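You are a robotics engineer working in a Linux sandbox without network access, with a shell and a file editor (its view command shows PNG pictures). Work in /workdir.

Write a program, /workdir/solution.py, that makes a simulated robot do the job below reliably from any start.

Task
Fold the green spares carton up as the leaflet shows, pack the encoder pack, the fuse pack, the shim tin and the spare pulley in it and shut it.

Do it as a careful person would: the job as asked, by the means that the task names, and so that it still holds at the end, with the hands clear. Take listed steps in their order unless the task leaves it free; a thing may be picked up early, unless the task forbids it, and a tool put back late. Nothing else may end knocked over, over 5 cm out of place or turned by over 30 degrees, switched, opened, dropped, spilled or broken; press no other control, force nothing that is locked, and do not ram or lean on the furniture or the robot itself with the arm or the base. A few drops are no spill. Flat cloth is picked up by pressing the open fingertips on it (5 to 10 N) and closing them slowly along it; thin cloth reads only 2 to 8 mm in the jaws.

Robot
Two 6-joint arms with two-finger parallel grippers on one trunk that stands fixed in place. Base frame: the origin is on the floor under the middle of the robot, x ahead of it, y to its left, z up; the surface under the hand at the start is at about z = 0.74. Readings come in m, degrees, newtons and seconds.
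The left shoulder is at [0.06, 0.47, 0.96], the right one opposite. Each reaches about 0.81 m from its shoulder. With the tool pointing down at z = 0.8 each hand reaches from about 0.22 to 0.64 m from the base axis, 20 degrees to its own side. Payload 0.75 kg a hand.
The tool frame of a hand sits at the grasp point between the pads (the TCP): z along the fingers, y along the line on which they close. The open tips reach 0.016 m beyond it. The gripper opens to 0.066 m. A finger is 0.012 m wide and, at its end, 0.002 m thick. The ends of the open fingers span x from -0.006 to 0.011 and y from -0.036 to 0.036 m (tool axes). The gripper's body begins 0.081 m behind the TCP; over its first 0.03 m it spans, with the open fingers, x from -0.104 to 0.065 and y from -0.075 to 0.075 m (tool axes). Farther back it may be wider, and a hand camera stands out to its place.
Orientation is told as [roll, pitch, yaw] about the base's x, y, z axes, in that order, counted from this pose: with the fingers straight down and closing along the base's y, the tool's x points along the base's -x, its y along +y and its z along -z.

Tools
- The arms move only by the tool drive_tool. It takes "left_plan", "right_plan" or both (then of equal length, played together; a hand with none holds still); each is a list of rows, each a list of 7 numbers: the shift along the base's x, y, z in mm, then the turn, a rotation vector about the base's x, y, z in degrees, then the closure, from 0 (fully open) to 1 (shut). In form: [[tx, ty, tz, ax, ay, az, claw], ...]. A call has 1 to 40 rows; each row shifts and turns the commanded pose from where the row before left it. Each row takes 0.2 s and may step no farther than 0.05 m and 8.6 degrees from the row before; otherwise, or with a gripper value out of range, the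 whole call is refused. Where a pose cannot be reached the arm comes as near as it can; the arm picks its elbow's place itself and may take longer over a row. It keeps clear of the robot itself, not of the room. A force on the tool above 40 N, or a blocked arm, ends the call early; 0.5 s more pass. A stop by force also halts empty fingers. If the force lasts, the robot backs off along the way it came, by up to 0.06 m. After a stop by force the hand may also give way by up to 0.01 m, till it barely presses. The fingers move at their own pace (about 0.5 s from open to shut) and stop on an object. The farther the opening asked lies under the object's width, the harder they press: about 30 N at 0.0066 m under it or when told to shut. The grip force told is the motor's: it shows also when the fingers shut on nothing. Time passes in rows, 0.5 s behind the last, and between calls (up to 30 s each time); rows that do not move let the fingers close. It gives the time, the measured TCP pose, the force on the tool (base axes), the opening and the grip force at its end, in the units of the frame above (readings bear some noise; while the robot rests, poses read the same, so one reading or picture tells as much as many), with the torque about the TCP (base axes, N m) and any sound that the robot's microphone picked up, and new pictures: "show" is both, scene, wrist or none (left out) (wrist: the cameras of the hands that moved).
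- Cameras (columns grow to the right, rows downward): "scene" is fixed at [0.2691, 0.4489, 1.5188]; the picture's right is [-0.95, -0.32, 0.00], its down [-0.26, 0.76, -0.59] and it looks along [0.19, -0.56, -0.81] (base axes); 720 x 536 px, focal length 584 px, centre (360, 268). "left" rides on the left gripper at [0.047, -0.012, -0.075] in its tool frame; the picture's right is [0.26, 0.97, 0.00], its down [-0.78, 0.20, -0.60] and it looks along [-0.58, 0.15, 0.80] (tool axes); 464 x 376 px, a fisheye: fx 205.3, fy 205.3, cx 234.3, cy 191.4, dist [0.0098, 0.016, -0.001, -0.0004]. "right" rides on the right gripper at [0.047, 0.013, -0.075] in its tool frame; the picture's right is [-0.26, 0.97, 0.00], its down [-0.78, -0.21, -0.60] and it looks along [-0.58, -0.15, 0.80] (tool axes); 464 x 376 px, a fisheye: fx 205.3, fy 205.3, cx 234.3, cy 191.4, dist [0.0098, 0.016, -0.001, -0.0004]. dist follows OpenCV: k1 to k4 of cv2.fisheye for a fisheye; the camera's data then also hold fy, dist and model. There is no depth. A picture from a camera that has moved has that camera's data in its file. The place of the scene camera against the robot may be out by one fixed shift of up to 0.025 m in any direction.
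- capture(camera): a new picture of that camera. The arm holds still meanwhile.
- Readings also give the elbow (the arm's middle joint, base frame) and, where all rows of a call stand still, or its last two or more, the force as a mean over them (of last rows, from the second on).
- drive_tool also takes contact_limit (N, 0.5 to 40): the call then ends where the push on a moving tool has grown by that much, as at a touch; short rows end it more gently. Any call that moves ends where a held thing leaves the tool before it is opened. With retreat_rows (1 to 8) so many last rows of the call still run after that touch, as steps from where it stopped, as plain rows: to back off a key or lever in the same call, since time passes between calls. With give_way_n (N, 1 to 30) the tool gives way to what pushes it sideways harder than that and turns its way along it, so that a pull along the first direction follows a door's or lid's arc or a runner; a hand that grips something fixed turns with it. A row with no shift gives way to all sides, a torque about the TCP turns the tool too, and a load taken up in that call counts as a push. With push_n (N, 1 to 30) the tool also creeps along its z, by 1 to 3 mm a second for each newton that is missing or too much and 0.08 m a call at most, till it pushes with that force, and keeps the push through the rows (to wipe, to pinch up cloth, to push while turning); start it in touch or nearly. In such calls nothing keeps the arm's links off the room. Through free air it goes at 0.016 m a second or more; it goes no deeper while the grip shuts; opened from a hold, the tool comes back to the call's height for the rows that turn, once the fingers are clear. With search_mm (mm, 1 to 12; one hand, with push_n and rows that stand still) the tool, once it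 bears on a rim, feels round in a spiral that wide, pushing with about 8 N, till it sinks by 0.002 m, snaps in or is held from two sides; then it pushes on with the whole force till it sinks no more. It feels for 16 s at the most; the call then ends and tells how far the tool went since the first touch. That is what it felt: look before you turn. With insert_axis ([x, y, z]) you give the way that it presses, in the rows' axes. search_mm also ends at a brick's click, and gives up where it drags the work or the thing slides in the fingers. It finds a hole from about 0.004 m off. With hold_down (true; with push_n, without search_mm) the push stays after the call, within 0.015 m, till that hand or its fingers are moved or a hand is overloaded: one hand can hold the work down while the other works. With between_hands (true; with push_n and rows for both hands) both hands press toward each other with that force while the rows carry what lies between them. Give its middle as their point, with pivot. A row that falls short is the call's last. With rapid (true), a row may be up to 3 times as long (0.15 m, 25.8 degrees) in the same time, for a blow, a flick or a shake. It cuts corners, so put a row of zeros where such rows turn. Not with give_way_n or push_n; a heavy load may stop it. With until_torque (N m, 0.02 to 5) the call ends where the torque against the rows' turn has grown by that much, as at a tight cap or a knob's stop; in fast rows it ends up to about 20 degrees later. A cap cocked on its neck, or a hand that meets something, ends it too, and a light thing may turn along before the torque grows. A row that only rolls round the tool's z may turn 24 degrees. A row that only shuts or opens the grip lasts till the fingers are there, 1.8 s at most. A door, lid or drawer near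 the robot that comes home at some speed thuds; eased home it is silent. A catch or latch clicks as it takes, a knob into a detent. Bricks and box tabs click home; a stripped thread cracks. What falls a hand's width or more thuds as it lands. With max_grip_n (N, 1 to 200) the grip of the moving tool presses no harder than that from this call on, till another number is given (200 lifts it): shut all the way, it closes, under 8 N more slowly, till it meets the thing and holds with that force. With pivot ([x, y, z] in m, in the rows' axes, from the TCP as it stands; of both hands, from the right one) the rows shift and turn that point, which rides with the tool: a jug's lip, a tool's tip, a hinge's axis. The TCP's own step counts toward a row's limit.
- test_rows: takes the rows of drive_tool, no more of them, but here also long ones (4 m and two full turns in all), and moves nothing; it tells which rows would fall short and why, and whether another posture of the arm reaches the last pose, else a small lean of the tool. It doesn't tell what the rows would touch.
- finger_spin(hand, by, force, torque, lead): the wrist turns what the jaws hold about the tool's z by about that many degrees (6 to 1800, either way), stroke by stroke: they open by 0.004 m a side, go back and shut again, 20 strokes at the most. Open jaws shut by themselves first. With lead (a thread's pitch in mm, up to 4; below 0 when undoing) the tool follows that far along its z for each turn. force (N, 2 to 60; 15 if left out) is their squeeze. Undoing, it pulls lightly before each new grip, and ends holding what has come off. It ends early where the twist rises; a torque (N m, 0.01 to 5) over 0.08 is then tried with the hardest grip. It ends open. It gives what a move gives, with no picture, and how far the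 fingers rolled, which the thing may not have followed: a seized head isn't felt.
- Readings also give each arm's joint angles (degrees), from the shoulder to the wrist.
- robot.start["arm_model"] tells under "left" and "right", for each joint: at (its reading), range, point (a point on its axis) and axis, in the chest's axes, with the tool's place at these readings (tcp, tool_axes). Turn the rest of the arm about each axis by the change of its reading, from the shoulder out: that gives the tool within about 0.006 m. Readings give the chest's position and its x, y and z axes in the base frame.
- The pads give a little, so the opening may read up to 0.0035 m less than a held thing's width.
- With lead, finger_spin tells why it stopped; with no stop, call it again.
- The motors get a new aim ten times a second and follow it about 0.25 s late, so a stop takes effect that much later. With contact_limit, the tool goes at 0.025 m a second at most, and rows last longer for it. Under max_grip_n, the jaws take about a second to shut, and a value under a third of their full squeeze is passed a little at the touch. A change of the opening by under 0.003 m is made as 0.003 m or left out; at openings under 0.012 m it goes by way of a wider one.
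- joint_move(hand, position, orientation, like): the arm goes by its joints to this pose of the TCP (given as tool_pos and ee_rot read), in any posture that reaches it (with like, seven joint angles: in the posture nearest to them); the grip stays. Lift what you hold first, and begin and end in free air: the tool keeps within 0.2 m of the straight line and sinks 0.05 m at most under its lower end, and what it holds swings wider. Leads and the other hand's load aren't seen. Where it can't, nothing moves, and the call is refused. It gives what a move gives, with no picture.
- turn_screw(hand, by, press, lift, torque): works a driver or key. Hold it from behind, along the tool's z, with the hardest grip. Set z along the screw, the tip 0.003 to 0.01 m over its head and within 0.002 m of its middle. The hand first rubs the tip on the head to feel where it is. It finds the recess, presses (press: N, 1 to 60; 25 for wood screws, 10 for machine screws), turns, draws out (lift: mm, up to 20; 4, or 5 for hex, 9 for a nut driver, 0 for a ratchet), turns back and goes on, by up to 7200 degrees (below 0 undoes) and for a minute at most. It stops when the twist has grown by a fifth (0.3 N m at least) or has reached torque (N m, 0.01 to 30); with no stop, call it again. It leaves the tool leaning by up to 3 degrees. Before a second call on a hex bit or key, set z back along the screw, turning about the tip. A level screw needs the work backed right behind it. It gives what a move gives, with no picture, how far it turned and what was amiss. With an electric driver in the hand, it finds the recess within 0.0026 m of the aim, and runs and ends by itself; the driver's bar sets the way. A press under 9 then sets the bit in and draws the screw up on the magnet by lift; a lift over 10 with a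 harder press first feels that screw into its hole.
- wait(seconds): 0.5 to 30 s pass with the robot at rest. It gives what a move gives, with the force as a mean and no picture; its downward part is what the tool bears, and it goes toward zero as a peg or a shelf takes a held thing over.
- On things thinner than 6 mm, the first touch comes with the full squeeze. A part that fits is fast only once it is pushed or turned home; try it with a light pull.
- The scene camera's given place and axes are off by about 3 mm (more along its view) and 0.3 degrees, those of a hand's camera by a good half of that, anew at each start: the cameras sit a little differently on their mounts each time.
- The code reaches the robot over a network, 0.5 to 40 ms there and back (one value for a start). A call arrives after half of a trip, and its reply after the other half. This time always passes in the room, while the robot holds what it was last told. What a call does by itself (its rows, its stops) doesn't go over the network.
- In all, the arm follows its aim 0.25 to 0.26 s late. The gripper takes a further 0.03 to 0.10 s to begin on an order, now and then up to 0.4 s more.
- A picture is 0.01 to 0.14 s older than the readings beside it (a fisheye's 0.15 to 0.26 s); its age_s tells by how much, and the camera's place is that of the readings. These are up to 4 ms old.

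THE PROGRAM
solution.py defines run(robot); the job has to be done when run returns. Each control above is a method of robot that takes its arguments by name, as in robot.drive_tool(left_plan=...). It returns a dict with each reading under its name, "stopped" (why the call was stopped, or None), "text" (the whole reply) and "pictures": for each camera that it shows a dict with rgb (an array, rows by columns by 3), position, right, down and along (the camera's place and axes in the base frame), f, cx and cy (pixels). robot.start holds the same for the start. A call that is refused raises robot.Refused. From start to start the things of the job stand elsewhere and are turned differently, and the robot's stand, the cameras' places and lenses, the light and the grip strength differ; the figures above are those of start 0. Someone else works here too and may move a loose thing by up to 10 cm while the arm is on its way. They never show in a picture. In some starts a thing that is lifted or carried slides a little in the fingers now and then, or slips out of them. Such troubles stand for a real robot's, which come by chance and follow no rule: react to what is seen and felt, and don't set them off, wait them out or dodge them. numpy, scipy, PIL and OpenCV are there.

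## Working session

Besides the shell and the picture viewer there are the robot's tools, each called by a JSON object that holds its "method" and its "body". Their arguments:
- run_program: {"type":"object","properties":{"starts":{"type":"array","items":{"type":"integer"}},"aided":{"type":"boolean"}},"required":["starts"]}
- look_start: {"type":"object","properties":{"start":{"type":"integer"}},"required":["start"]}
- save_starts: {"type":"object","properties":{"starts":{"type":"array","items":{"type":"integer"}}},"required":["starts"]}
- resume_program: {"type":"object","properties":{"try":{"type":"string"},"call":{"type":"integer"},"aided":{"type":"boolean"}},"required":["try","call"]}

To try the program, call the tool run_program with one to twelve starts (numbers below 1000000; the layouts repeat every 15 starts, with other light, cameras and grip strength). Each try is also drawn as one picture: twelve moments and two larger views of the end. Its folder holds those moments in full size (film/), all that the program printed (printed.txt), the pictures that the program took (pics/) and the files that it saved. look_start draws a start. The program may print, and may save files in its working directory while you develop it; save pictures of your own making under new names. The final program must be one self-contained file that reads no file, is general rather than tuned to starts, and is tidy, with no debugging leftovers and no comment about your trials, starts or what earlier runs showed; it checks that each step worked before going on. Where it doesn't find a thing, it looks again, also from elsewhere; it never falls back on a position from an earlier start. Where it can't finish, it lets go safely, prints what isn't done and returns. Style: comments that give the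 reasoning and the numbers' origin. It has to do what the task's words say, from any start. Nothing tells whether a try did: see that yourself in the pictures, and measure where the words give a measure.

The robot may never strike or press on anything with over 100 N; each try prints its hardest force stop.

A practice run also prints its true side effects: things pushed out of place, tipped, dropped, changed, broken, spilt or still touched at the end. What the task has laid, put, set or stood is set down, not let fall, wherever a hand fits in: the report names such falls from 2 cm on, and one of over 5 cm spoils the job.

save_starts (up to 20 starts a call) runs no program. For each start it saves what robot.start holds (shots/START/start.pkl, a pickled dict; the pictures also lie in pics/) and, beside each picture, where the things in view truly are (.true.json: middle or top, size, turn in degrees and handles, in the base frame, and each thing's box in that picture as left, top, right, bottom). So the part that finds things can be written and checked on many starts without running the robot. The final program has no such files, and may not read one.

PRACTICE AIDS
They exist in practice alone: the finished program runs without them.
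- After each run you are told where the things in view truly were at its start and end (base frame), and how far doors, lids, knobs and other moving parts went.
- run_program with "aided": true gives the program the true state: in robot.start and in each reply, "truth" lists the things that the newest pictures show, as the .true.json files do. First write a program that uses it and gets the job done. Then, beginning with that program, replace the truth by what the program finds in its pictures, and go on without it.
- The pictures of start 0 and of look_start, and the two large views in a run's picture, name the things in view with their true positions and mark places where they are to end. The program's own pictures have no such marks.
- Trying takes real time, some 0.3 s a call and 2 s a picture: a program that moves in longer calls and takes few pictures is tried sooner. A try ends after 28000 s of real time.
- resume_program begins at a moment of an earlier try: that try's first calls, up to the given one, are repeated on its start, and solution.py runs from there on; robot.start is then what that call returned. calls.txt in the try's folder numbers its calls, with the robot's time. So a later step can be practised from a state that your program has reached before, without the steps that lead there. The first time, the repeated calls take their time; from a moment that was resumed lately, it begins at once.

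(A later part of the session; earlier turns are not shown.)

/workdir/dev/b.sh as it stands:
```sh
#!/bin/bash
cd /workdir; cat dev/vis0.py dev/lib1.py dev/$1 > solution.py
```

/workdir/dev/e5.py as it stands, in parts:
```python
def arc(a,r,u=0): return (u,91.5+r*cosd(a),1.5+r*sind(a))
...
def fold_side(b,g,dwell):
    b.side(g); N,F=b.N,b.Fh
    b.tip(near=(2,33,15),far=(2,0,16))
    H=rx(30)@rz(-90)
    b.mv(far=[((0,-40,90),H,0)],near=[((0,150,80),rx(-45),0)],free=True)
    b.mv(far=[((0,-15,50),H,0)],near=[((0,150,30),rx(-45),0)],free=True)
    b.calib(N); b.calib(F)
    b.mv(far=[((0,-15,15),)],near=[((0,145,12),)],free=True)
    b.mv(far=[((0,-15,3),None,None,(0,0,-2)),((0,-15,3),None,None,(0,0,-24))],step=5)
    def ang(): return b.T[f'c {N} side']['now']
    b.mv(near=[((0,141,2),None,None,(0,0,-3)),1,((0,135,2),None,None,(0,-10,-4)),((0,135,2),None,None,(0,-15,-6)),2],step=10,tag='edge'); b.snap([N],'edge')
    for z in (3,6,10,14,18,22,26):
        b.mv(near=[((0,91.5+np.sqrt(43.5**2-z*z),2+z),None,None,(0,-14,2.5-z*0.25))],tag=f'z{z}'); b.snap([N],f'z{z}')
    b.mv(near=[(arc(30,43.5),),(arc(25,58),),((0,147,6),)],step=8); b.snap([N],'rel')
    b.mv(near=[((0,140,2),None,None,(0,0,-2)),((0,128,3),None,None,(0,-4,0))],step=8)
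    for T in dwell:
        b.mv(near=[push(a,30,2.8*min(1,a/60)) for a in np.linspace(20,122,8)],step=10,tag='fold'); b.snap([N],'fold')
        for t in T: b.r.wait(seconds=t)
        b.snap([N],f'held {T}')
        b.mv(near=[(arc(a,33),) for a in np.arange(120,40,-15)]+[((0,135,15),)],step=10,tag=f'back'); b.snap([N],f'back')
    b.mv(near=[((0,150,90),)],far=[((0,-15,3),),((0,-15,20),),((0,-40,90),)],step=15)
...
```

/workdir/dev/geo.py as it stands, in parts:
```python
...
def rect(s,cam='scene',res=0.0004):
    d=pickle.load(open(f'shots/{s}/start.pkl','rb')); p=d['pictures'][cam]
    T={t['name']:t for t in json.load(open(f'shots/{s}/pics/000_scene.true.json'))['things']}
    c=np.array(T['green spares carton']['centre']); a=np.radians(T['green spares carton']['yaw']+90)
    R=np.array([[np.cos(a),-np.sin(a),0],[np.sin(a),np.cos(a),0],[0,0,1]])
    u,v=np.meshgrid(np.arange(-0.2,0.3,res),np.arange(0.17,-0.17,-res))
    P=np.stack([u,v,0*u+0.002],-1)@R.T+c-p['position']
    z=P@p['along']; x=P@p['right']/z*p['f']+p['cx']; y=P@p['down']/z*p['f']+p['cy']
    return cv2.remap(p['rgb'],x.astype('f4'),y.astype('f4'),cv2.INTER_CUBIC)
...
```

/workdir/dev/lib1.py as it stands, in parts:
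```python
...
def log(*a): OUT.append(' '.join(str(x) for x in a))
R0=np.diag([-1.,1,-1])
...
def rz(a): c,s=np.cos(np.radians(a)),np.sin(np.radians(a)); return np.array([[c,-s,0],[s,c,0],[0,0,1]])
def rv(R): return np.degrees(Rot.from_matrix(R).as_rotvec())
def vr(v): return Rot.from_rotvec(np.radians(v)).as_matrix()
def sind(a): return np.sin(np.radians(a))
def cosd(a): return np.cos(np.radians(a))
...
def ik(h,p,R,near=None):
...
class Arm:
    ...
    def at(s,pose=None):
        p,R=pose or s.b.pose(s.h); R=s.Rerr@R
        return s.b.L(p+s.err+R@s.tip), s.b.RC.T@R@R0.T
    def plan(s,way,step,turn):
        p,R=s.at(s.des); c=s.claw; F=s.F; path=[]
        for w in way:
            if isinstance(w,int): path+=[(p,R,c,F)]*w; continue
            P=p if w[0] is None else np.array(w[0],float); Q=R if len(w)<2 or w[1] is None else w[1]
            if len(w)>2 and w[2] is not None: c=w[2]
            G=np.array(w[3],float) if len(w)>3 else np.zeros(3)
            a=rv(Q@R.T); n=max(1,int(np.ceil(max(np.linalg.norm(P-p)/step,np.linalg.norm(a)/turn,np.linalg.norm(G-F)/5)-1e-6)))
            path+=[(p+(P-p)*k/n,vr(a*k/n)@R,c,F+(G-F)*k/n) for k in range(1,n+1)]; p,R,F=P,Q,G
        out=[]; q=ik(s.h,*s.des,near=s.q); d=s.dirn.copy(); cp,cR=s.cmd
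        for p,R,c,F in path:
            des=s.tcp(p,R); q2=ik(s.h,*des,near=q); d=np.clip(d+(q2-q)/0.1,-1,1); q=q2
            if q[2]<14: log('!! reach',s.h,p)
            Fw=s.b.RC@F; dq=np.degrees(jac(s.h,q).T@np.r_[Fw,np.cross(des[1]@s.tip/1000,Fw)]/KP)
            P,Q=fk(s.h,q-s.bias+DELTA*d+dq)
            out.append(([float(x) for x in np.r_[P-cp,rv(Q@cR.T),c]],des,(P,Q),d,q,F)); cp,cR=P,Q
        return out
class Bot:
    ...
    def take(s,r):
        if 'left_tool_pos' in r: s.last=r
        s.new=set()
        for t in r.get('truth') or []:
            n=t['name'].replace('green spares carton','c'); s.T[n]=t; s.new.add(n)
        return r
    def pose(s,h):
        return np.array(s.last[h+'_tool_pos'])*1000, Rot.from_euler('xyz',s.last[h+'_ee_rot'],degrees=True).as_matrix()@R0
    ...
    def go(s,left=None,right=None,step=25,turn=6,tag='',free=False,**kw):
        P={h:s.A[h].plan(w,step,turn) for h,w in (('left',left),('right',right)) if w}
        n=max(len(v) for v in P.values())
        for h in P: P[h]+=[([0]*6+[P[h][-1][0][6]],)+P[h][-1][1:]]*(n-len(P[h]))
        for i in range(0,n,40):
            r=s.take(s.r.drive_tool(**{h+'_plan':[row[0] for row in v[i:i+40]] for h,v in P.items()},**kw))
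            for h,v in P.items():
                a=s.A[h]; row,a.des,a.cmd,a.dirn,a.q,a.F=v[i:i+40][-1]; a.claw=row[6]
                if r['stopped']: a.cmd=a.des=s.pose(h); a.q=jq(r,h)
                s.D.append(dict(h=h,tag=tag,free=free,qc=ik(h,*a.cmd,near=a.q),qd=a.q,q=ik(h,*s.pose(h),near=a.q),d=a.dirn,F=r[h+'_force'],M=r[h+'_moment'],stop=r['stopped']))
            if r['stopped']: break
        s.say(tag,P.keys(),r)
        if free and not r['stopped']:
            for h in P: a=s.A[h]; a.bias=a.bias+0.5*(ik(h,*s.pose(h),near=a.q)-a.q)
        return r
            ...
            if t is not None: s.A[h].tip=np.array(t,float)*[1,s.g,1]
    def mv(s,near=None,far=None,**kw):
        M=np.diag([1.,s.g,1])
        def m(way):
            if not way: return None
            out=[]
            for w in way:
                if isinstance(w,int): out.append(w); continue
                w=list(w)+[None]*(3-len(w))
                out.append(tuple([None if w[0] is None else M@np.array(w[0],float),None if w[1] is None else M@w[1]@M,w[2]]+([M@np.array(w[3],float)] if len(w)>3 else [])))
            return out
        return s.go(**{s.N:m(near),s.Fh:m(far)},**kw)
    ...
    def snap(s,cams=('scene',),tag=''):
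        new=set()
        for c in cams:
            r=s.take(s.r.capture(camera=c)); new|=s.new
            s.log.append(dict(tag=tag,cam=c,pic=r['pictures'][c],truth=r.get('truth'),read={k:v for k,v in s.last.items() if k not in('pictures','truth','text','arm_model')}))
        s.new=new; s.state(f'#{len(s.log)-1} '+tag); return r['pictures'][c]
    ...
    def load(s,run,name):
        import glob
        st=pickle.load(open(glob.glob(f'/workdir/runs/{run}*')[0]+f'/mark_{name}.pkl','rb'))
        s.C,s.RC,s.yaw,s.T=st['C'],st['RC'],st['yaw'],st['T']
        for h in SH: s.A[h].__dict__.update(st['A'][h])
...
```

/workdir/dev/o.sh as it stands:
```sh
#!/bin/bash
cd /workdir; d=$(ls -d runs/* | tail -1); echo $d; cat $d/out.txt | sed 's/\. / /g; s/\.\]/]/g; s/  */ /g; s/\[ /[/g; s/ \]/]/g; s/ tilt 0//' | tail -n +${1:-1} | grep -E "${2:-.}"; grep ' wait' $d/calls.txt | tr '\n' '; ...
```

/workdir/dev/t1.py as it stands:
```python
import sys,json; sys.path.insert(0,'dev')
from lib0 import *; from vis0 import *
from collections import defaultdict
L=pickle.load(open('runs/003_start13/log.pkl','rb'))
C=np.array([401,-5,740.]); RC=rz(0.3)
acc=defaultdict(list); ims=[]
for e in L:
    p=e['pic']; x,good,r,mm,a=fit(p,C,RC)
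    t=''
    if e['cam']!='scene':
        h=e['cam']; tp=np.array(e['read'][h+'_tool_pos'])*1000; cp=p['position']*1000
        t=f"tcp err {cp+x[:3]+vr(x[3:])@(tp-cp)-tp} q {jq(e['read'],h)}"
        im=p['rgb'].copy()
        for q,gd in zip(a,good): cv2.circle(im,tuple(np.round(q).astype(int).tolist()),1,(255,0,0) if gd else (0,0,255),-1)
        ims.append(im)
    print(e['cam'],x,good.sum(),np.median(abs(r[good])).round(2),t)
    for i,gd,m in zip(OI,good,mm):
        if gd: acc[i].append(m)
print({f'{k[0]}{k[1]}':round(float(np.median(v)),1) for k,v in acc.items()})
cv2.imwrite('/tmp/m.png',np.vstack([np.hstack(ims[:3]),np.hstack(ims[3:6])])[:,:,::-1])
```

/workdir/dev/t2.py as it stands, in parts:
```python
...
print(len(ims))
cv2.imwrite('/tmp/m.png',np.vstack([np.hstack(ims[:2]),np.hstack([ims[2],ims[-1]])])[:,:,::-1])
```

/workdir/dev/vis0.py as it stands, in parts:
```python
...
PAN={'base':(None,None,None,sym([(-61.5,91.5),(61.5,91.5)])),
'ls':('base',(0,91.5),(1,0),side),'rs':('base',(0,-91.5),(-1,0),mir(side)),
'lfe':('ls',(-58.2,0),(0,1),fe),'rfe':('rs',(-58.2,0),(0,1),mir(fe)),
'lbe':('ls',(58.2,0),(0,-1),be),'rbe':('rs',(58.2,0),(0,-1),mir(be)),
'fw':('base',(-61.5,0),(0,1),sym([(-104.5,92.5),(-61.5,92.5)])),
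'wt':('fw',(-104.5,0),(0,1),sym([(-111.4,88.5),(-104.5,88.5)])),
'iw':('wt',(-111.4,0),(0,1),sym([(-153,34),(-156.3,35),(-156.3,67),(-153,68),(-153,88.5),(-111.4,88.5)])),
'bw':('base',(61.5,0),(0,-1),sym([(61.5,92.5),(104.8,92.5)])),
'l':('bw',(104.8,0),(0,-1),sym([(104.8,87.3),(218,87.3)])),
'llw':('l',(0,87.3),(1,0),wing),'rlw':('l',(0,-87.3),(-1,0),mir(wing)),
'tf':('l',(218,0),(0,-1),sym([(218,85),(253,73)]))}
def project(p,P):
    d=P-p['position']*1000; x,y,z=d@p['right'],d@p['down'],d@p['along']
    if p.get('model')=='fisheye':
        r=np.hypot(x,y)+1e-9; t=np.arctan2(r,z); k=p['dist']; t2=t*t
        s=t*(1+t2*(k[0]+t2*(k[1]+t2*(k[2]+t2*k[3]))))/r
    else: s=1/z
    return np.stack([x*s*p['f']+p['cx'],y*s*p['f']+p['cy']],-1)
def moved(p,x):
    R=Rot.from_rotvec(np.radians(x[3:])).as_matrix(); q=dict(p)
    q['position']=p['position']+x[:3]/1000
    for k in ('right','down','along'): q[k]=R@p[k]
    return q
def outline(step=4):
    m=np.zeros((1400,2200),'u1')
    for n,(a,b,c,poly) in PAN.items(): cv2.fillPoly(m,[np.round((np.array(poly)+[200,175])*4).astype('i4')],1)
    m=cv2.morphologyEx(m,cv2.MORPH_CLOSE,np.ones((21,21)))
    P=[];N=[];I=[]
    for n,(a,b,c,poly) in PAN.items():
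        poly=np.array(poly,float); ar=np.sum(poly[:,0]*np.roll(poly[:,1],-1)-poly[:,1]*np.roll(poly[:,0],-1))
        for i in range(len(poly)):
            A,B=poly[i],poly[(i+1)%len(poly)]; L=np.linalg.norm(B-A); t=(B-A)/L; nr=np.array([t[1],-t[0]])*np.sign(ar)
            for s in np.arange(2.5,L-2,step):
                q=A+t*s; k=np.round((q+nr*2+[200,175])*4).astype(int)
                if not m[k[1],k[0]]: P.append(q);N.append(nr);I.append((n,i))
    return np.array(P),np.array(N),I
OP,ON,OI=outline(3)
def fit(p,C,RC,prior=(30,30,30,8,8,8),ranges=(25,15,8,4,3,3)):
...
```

```bash
cd /workdir; cat > dev/t3.py <<'E'
import sys,json; sys.path.insert(0,'dev')
from lib1 import *; from vis0 import *
res=0.25
u,v=np.meshgrid(np.arange(-170,265,res),np.arange(145,-145,-res))
S=0;Wt=0
def add(p,C,RC,prior):
    global S,Wt
    x,good,r,mm,a=fit(p,C,RC,prior=prior,ranges=(30,20,10,5,3,3)); cam=moved(p,x)
    if np.median(abs(r[good]))>0.4 or good.sum()<250: return
    P=np.stack([u,v,0*u+3],-1)@RC.T+C; a=project(cam,P).astype('f4')
    im=cv2.remap(p['rgb'],a[...,0],a[...,1],2).astype('f4')
    s=im.sum(2)+20; g=(im[...,1]-im[...,0])/s
    valid=cv2.erode(cv2.morphologyEx(((g>0.06)|((g<-0.03)&(im[...,0]>80))).astype('u1'),cv2.MORPH_CLOSE,np.ones((25,25))),np.ones((15,15)))
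    G=im[...,1]/np.maximum(cv2.GaussianBlur(im[...,1]*(g>0.06),(0,0),30)/(cv2.GaussianBlur((g>0.06).astype('f4'),(0,0),30)+1e-6),20)
    im=im/np.median(im[g>0.06][:,1])*120
    S=S+im*valid[...,None]; Wt=Wt+valid; print(x,good.sum())
for s in range(15):
    d=pickle.load(open(f'shots/{s}/start.pkl','rb'))
    T={t['name']:t for t in json.load(open(f'shots/{s}/pics/000_scene.true.json'))['things']}['green spares carton']
    if s in (3,8): continue
    add(d['pictures']['scene'],np.array(T['centre'])*1000-[0,0,1],rz(T['yaw']+90),(30,30,30,.5,.5,1))
S=S+S[::-1]; Wt=Wt+Wt[::-1]
im=np.clip(S/(Wt[...,None]+1e-6),0,255)[:590]
im=np.clip((im-60)*1.8,0,255).astype('u1')
for n,(a,b,c,poly) in PAN.items():
    for q in poly: cv2.circle(im,(int(round((q[0]+170)/res)),int(round((145-q[1])/res))),2,(255,0,0),-1)
for x in range(-160,265,20): cv2.putText(im,str(x),(int((x+170)/res)-10,585),0,.4,(255,255,255)); cv2.line(im,(int((x+170)/res),560),(int((x+170)/res),572),(255,255,255))
cv2.imwrite('/tmp/m.png',im[:,:,::-1])
G=(S/(Wt[...,None]+1e-6))[...,1]
pr=G[490:570].mean(0); pr=pr-cv2.GaussianBlur(pr[None],(0,0),20)[0]
print([round(-170+i*res,1) for i in range(100,len(pr)-80) if pr[i]==pr[i-12:i+13].min() and pr[i]<-1.2])
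for a,b in ((500,850),(1250,1450)):
    pr=G[:580,a:b].mean(1); pr=pr-cv2.GaussianBlur(pr[None],(0,0),20)[0]
    print([round(145-i*res,1) for i in range(100,560) if pr[i]==pr[i-12:i+13].min() and pr[i]<-1.2])
E
python3 dev/t3.py
```

```text
[-8.1 16.9 -7.7 -0.2 -0.1 -0.2] 373
[ 10.2  -5.4 -17.9  -0.3   0.2  -0.4] 391
[ -0.2 -17.7  -3.5   0.2   0.3   0.3] 416
[-12.4 -14.1  -3.   -0.1  -0.4   0. ] 345
[-3.  -7.5 -8.6  0.2 -0.4 -0.5] 419
[-16.7   1.4  -9.9  -0.4  -0.2   0.6] 419
[ 8.2 17.8 -9.3 -0.5 -0.2 -0.5] 415
[  2.5 -23.6 -16.9   0.6   0.2   0.6] 323
[  2.4   0.  -15.5  -0.3  -0.1  -0.1] 331
[-5.4  8.9 -2.4 -0.1  0.3  0.1] 312
[ -3.    4.4 -11.4   0.   -0.2   0. ] 391
[  2.6  12.6 -17.2  -0.4  -0.3  -0.3] 404
[-7.  -5.6 -8.9  0.4  0.1 -0. ] 340
[-141.8, -133.8, -126.0, -112.2, -104.0, -88.8, -80.5, -62.0, -47.5, -39.8, -31.8, -24.2, -16.5, -8.8, -1.5, 6.5, 14.0, 21.8, 29.5, 37.2, 44.8, 61.2, 77.5, 85.2, 92.8, 104.5, 116.8, 124.0, 131.8, 139.2, 147.2, 154.8, 162.8, 170.2, 178.2, 185.5, 193.5, 200.8, 217.5, 233.0, 240.5]
[92.0]
[87.8]
```

View /tmp/m.png

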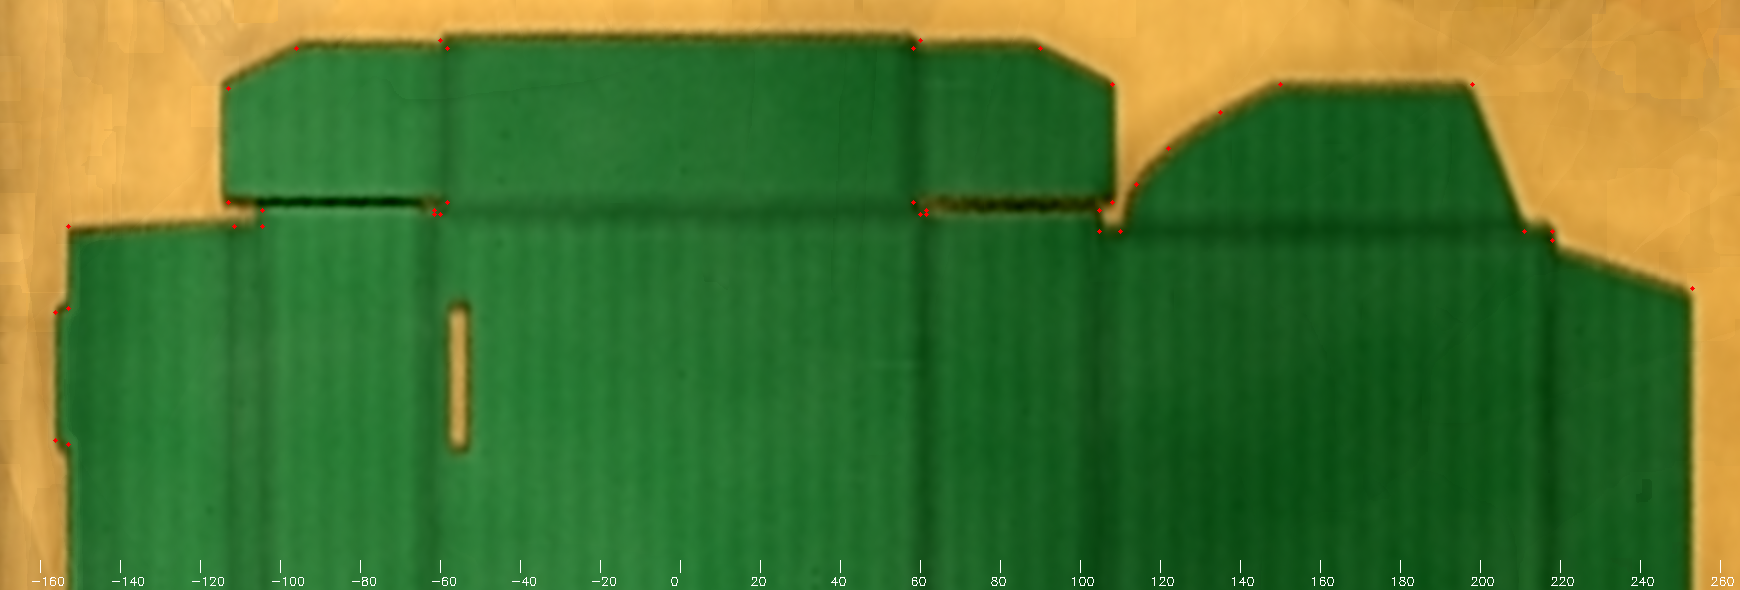

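```bash
cd /workdir; python3 - <<'E'
import re
s=open('dev/vis0.py').read()
a=s.index('side=['); b=s.index('# name')
s=s[:a]+'''side=[(-58.2,91.5),(58.2,91.5),(58.2,135.3),(-58.2,135.3)]
fe=[(-58.2,94.6),(-58.2,133.3),(-95,133.3),(-114.2,124.3),(-114.2,94.6)]
be=[(58.2,94.6),(108.2,94.6),(108.2,124.3),(90,133.3),(58.2,133.3)]
wing=[(110.5,87.3),(210.9,87.3),(197.3,123.5),(149.5,123.5),(135,116.2),(122,107.3),(114,98.3)]
'''+s[b:]
s=s.replace("(-104.5,92.5),(-61.5,92.5)","(-104.5,93),(-61.5,93)").replace("(-111.4,88.5),(-104.5,88.5)","(-111.4,89.3),(-104.5,89.3)")
s=s.replace("[(-153,34),(-156.3,35),(-156.3,67),(-153,68),(-153,88.5),(-111.4,88.5)]","[(-152.8,32),(-156.1,34),(-156.1,68),(-152.8,70),(-152.8,87.7),(-111.4,89.3)]")
s=s.replace("(61.5,92.5),(104.8,92.5)","(61.5,91.8),(104.8,91.8)").replace("(104.8,87.3),(218,87.3)","(104.8,88.7),(218,88.7)").replace("(218,85),(253,73)","(218,83.2),(252.8,72)")
s=s.replace("    return np.array(P),np.array(N),I","""    for g in (1,-1):
        for v in np.arange(35,68,step):
            P+=[(-57.7,g*v),(-53,g*v)]; N+=[(1,0),(-1,0)]; I+=[('slot',0),('slot',1)]
    return np.array(P,float),np.array(N,float),I""")
open('dev/vis0.py','w').write(s)
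s=open('dev/lib1.py').read()
s=s.replace("""            out.append(([float""","""            k=max(np.linalg.norm(P-cp)/48,np.linalg.norm(rv(Q@cR.T))/8.4)
            if k>1: P,Q=cp+(P-cp)/k,vr(rv(Q@cR.T)/k)@cR
            out.append(([float""")
s=s.replace("a.bias=a.bias+0.5*(ik(h,*s.pose(h),near=a.q)-a.q)","e=ik(h,*s.pose(h),near=a.q)-a.q; a.bias=a.bias+0.5*np.clip(e,-1,1)*(abs(e).max()<4)")
s=s.replace("    def mv(s,","    def at(s,h):\n        return s.A[h].at()[0]*[1,s.g,1]\n    def mv(s,")
open('dev/lib1.py','w').write(s)
s=open('dev/e5.py').read()
a=s.index("    for z in (3,6"); b=s.index("    b.mv(near=[((0,140,2)")
s=s[:a]+'''    p0=b.at(N); b.A[N].err[2]-=p0[2]-2; b.A[N].des=(b.A[N].des[0]+[0,0,p0[2]-2],b.A[N].des[1]); p0=b.at(N)
    Ft=2.5; a=0
    for i in range(10):
        t=a+9; c=a+4
        b.mv(near=[(np.array(arc(t,43.5))+p0-arc(0,43.5),None,None,(0,-13*cosd(c)-Ft*sind(c),-13*sind(c)+Ft*cosd(c)))],tag=f'z{i} Ft{Ft:.1f}'); b.snap([N],f'z{i}')
        p=b.at(N)-p0; a=np.degrees(np.arctan2(p[2],43.5+p[1])); Ft+=np.clip(0.3*(t-a-2),-1,2)
        if a>35: break
    b.mv(near=[(arc(a,43.5),),(arc(a-10,58),),((0,147,6),)],step=8); b.snap([N],'rel')
    assert ang()>8
'''+s[b:]
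open('dev/e5.py','w').write(s)
E
python3 dev/t1.py | grep -v '^scene' | cut -c1-900; dev/b.sh e5.py
```

```text
left [ 0.6 -0.6 -3.1  0.9 -1.4  0.3] 313 0.23 tcp err [ 2.4  0.9 -1.7] q [56.  51.5 38.8  0.  89.8 55.8]
left [-3.  -2.9 -4.2  1.3 -0.7 -0.6] 265 0.16 tcp err [-2.4 -1.7 -4.2] q [44.3 37.5 87.2 34.3 39.7 21.2]
left [-4.6 -3.2 -3.4  1.  -0.1 -1.2] 280 0.18 tcp err [-5.4 -3.1 -4.1] q [ 32.   36.  108.3  81.2  37.3 -36.6]
left [-0.2 -0.4 -4.2  1.2 -0.7 -1.2] 282 0.13 tcp err [-0.2  0.7 -4.7] q [ 44.4  35.3  93.9  26.2  53.2 -11.5]
left [-2.3  0.1 -4.7  0.9 -1.3 -0.8] 231 0.25 tcp err [-0.5  0.6 -3.4] q [45.8 36.5 81.   6.3 43.2 72.2]
left [-3.1 -3.8 -1.6  1.  -1.  -0.8] 202 0.15 tcp err [-2.4 -4.3 -0.2] q [ 51.6  36.8  95.  -42.7  18.4  94.4]
left [-1.9 -0.2 -6.   0.8 -0.6 -1.2] 182 0.18 tcp err [-1.6 -0.1 -5.8] q [39.  29.8 98.6 38.3 38.5 12. ]
right [-2.6 -1.5  4.9 -0.6  2.5  1.3] 354 0.24 tcp err [-6.4 -1.2  2.5] q [ 33.4  27.6 108.2  69.7  39.  -21.6]
left [-2.6  3.9 -5.2  0.8 -0.8 -0.7] 180 0.2 tcp err [-1.9  4.3 -5. ] q [44.5 34.5 88.1 33.7 40.2 22.1]
right [-0.  -6.2  2.3  0.4  3.1  0.5] 339 0.2 tcp err [-3.9 -5.4  0.2] q [ 40.   32.7  98.7  67.2  36.2 -12.1]
{'ls2': 0.1, 'rs0': 0.2, 'lfe1': 0.2, 'lfe2': -0.0, 'lfe3': 0.5, 'rfe1': -0.2, 'rfe2': 0.3, 'lbe1': 0.2, 'lbe2': -0.3, 'iw1': -0.1, 'iw3': -0.1, 'iw4': -0.6, 'bw1': 0.1, 'l0': -0.2, 'l1': 0.5, 'l2': -0.8, 'llw1': 0.2, 'llw2': -0.5, 'llw3': -0.4, 'llw4': -0.5, 'llw5': -0.2, 'llw6': -0.3, 'rlw4': 0.6, 'tf0': -0.4, 'tf1': -0.0, 'tf2': -0.7, 'slot0': 0.0, 'slot1': 0.0, 'rfe0': 0.3, 'lbe3': 0.3, 'rbe0': 0.2, 'rbe1': -0.4, 'rbe2': 0.2, 'iw6': -0.6, 'iw7': -0.0, 'iw9': -0.3, 'iw11': 0.1, 'rlw0': -0.5, 'rlw1': -0.5, 'rlw2': -0.5, 'rlw3': -0.4, 'lbe0': -1.4, 'rlw6': -0.4, 'rbe3': -1.4}
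```

{"method": "run_program", "body": {"starts": [13], "aided": true}}

```text
start 13: the program crashed; ended at 15 s after 14 calls; force stops 1, the hardest at 45 N; side effects: kit box is still touched; picture: runs/012_start13/film.png
truly, at the start (base frame, m): green spares carton middle [0.401, -0.005, 0.741], turned -90.0 degrees; encoder pack middle [0.282, 0.165, 0.749], turned -58.0 degrees; green spares carton inside top [0.403, -0.005, 0.743], turned -90.0 degrees; fuse pack middle [0.343, -0.231, 0.749], turned -85.0 degrees; shim tin middle [0.512, -0.162, 0.749], turned 178.0 degrees; spare pulley middle [0.508, 0.212, 0.748], turned -80.0 degrees; green spares carton left front ear middle [0.315, 0.108, 0.741], turned to -0.0 degrees (shut 90.0, open 0.0); green spares carton left side middle [0.4, 0.109, 0.741], turned to 0.0 degrees (shut 90.0, open 0.0); green spares carton front wall middle [0.318, -0.005, 0.741], turned to -0.0 degrees (shut 90.0, open 0.0); green spares carton wall top middle [0.293, -0.005, 0.741], turned to -0.0 degrees (shut 90.0, open 0.0); green spares carton inner wall middle [0.269, -0.005, 0.741], turned to 0.0 degrees (shut 90.0, open 0.0); green spares carton left back ear middle [0.483, 0.109, 0.741], turned to 0.0 degrees (shut 90.0, open 0.0); green spares carton right front ear middle [0.316, -0.118, 0.741], turned to -0.0 degrees (shut 90.0, open 0.0); green spares carton right side middle [0.402, -0.118, 0.741], turned to 0.0 degrees (shut 90.0, open 0.0); yellow tray middle [0.405, 0.32, 0.752], turned -180.0 degrees; green spares carton back wall middle [0.484, -0.004, 0.741], turned to -0.0 degrees (shut 90.0, open 0.0)
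truly, at the end (base frame, m): green spares carton middle [0.404, 0.004, 0.741], turned -88.0 degrees; encoder pack middle [0.282, 0.165, 0.749], turned -58.0 degrees; green spares carton inside top [0.406, 0.004, 0.743], turned -88.0 degrees; fuse pack middle [0.343, -0.231, 0.749], turned -85.0 degrees; shim tin middle [0.512, -0.162, 0.749], turned 178.0 degrees; spare pulley middle [0.508, 0.212, 0.748], turned -80.0 degrees; green spares carton right side middle [0.409, -0.109, 0.741], turned to -0.0 degrees (shut 90.0, open 0.0); green spares carton back wall middle [0.487, 0.007, 0.742], turned to 0.1 degrees (shut 90.0, open 0.0); green spares carton front wall middle [0.321, 0.0, 0.742], turned to 0.0 degrees (shut 90.0, open 0.0); green spares carton right back ear middle [0.491, -0.106, 0.742], turned to 0.0 degrees (shut 90.0, open 0.0); green spares carton right front ear middle [0.323, -0.113, 0.742], turned to 0.0 degrees (shut 90.0, open 0.0); green spares carton left side middle [0.399, 0.117, 0.742], turned to 0.0 degrees (shut 90.0, open 0.0); green spares carton wall top middle [0.296, -0.001, 0.742], turned to 0.0 degrees (shut 90.0, open 0.0); green spares carton left back ear middle [0.482, 0.12, 0.742], turned to 0.1 degrees (shut 90.0, open 0.0); green spares carton left front ear middle [0.314, 0.113, 0.742], turned to 0.0 degrees (shut 90.0, open 0.0); green spares carton inner wall middle [0.271, -0.002, 0.742], turned to 0.0 degrees (shut 90.0, open 0.0)
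truly, parts that move: green spares carton left front ear turns from 90 (shut) to 0 (open) degrees: -0 at the start, -0 to -0 on the way, 0 at the end; green spares carton left side turns from 90 (shut) to 0 (open) degrees: 0 at the start, 0 to 0 on the way, 0 at the end; green spares carton front wall turns from 90 (shut) to 0 (open) degrees: -0 at the start, -0 to -0 on the way, 0 at the end; green spares carton wall top turns from 90 (shut) to 0 (open) degrees: -0 at the start, -0 to -0 on the way, 0 at the end; green spares carton inner wall turns from 90 (shut) to 0 (open) degrees: 0 at the start, 0 to 0 on the way, 0 at the end; green spares carton left back ear turns from 90 (shut) to 0 (open) degrees: 0 at the start, 0 to 0.1 on the way, 0.1 at the end; green spares carton right front ear turns from 90 (shut) to 0 (open) degrees: -0 at the start, -0 to -0 on the way, 0 at the end; green spares carton right side turns from 90 (shut) to 0 (open) degrees: 0 at the start, 0 to 0 on the way, -0 at the end
Traceback (most recent call last):
  File "solution.py", line 220, in run
    try: main(b)
         ~~~~^^^
  File "solution.py", line 257, in main
    fold_side(b,-1,[[2],[3],[5],[10],[20],[30,10]])
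    ~~~~~~~~~^^^^^^^^^^^^^^^^^^^^^^^^^^^^^^^^^^^^^^
  File "solution.py", line 248, in fold_side
    assert ang()>8
           ^^^^^^^
AssertionError
```

```bash
cd /workdir; dev/o.sh 1 '>>|edge|z[0-9]|calib|fold' | cut -c1-100
```

```text
runs/012_start13
 >> #0 calib c [0 0 1] 0 
 calib right [-3.5 4.3 9.3] [1.2 2.3 0.7] 309
 >> #1 calib c [0 0 1] 0 
 calib left [-3 1 -3.8] [1.5 -0.8 -1] 198
[9.7] edge R p[3 -137.7 10.7] e[0 0 0] F[4 2 0] w66 stopped in row 7 (right hand): the force on the 
 >> #2 edge c [1 -1 1] 0 
[10.8] z0 Ft2.5 R p[-15.7 -105.3 9.4] e[-18.7 31.9 0.6] F[-1 -1 -3] w66
 >> #3 z0 c [3 9 2] 2 
[11.7] z1 Ft1.5 R p[-14.2 -104.1 26.9] e[-17.2 22.1 -4.6] F[1 0 -6] w66
 >> #4 z1 c [3 9 2] 2 
 >> #5 rel c [3 9 1] 2 
```

```bash
cd /workdir; cat > dev/t4.py <<'E'
import sys,glob; sys.path.insert(0,'dev')
from lib1 import *; from vis0 import *
ims=[]
for run,i in (('012',0),('011',0),('010',0),('011',2),('008',3),('008',4),('008',9)):
    L=pickle.load(open(glob.glob(f'runs/{run}*')[0]+'/log.pkl','rb')); e=L[i]; p=e['pic']
    C=np.array([401,-5,740.]); RC=rz(0.3)
    for rg in [(25,15,8,4,3,3),(25,15,15,8,8,4,4,3,3,3,3,2,2)]:
        x,good,r,mm,a=fit(p,C,RC,ranges=rg)
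        h=e['cam']; tp=np.array(e['read'][h+'_tool_pos'])*1000; cp=p['position']*1000
        R=Rot.from_euler('xyz',e['read'][h+'_ee_rot'],degrees=True).as_matrix()@R0; tip=tp+R@[2,-33,15]
        print(run,i,x,good.sum(),np.median(abs(r[good])).round(2),'tip',tip-C,'->',cp+x[:3]+vr(x[3:])@(tip-cp)-C)
    im=cv2.resize(p['rgb'],None,fx=1.7,fy=1.7,interpolation=2)
    for q,gd,rr in zip(a,good,r): cv2.circle(im,tuple(np.round(q*1.7+.35).astype(int).tolist()),1,((255,0,0) if abs(rr)<0.7 else (255,255,0)) if gd else (0,0,255),-1)
    for pt in ([-4,-33,16],[8,-33,16],[-4,33,16],[8,33,16]):
        cv2.circle(im,tuple(np.round(project(p,tp+R@pt)*1.7+.35).astype(int).tolist()),2,(0,255,255),-1)
    ims.append(im)
cv2.imwrite('/tmp/m.png',np.hstack([ims[0],ims[3]])[:,:,::-1])
E
python3 dev/t4.py
```

```text
012 0 [ 0.6  2.2 10.3  1.2  2.3  1. ] 309 0.17 tip [  -2.  -153.5   28.2] -> [  -5.9 -148.6   37.4]
012 0 [ 0.6  2.1 10.3  1.2  2.3  1. ] 308 0.16 tip [  -2.  -153.5   28.2] -> [  -5.9 -148.6   37.5]
011 0 [0.5 2.  8.5 1.  2.4 0.9] 311 0.16 tip [  -2.2 -153.4   28.5] -> [  -6.3 -149.    35.8]
011 0 [0.6 1.9 8.3 1.  2.4 0.9] 310 0.17 tip [  -2.2 -153.4   28.5] -> [  -6.2 -149.    35.7]
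010 0 [-3.5 -0.7 -0.6  1.4 -0.7 -0.7] 188 0.21 tip [30.4 26.3 38.3] -> [28.1 27.8 37.9]
010 0 [-3.5 -0.7 -0.6  1.4 -0.7 -0.7] 187 0.21 tip [30.4 26.3 38.3] -> [28.1 27.8 37.9]
011 2 [-1.5  2.6  3.4  1.3  2.7  0.5] 244 0.17 tip [  11.5 -139.7    1. ] -> [   5.2 -134.4    3.2]
011 2 [-1.4  2.6  3.3  1.3  2.7  0.5] 243 0.16 tip [  11.5 -139.7    1. ] -> [   5.3 -134.4    3.1]
008 3 [-0.2  2.7  4.1  1.5  2.6  0.7] 257 0.19 tip [   4.1 -148.4   -0.1] -> [  -0.9 -142.6    3.2]
008 3 [-0.3  2.7  4.1  1.5  2.6  0.7] 257 0.18 tip [   4.1 -148.4   -0.1] -> [  -0.9 -142.6    3.2]
008 4 [0.  2.5 3.6 1.6 2.6 0.8] 256 0.16 tip [   7.  -140.4    0.6] -> [   2.3 -134.8    3.4]
008 4 [0.1 2.5 3.5 1.6 2.6 0.7] 254 0.15 tip [   7.  -140.4    0.6] -> [   2.4 -134.8    3.3]
008 9 [0.1 1.9 4.6 1.5 2.6 0.8] 264 0.17 tip [   4.1 -150.1    0.5] -> [  -0.6 -145.2    4.2]
008 9 [0.2 1.9 4.5 1.5 2.6 0.8] 263 0.17 tip [   4.1 -150.1    0.5] -> [  -0.5 -145.2    4.2]
```

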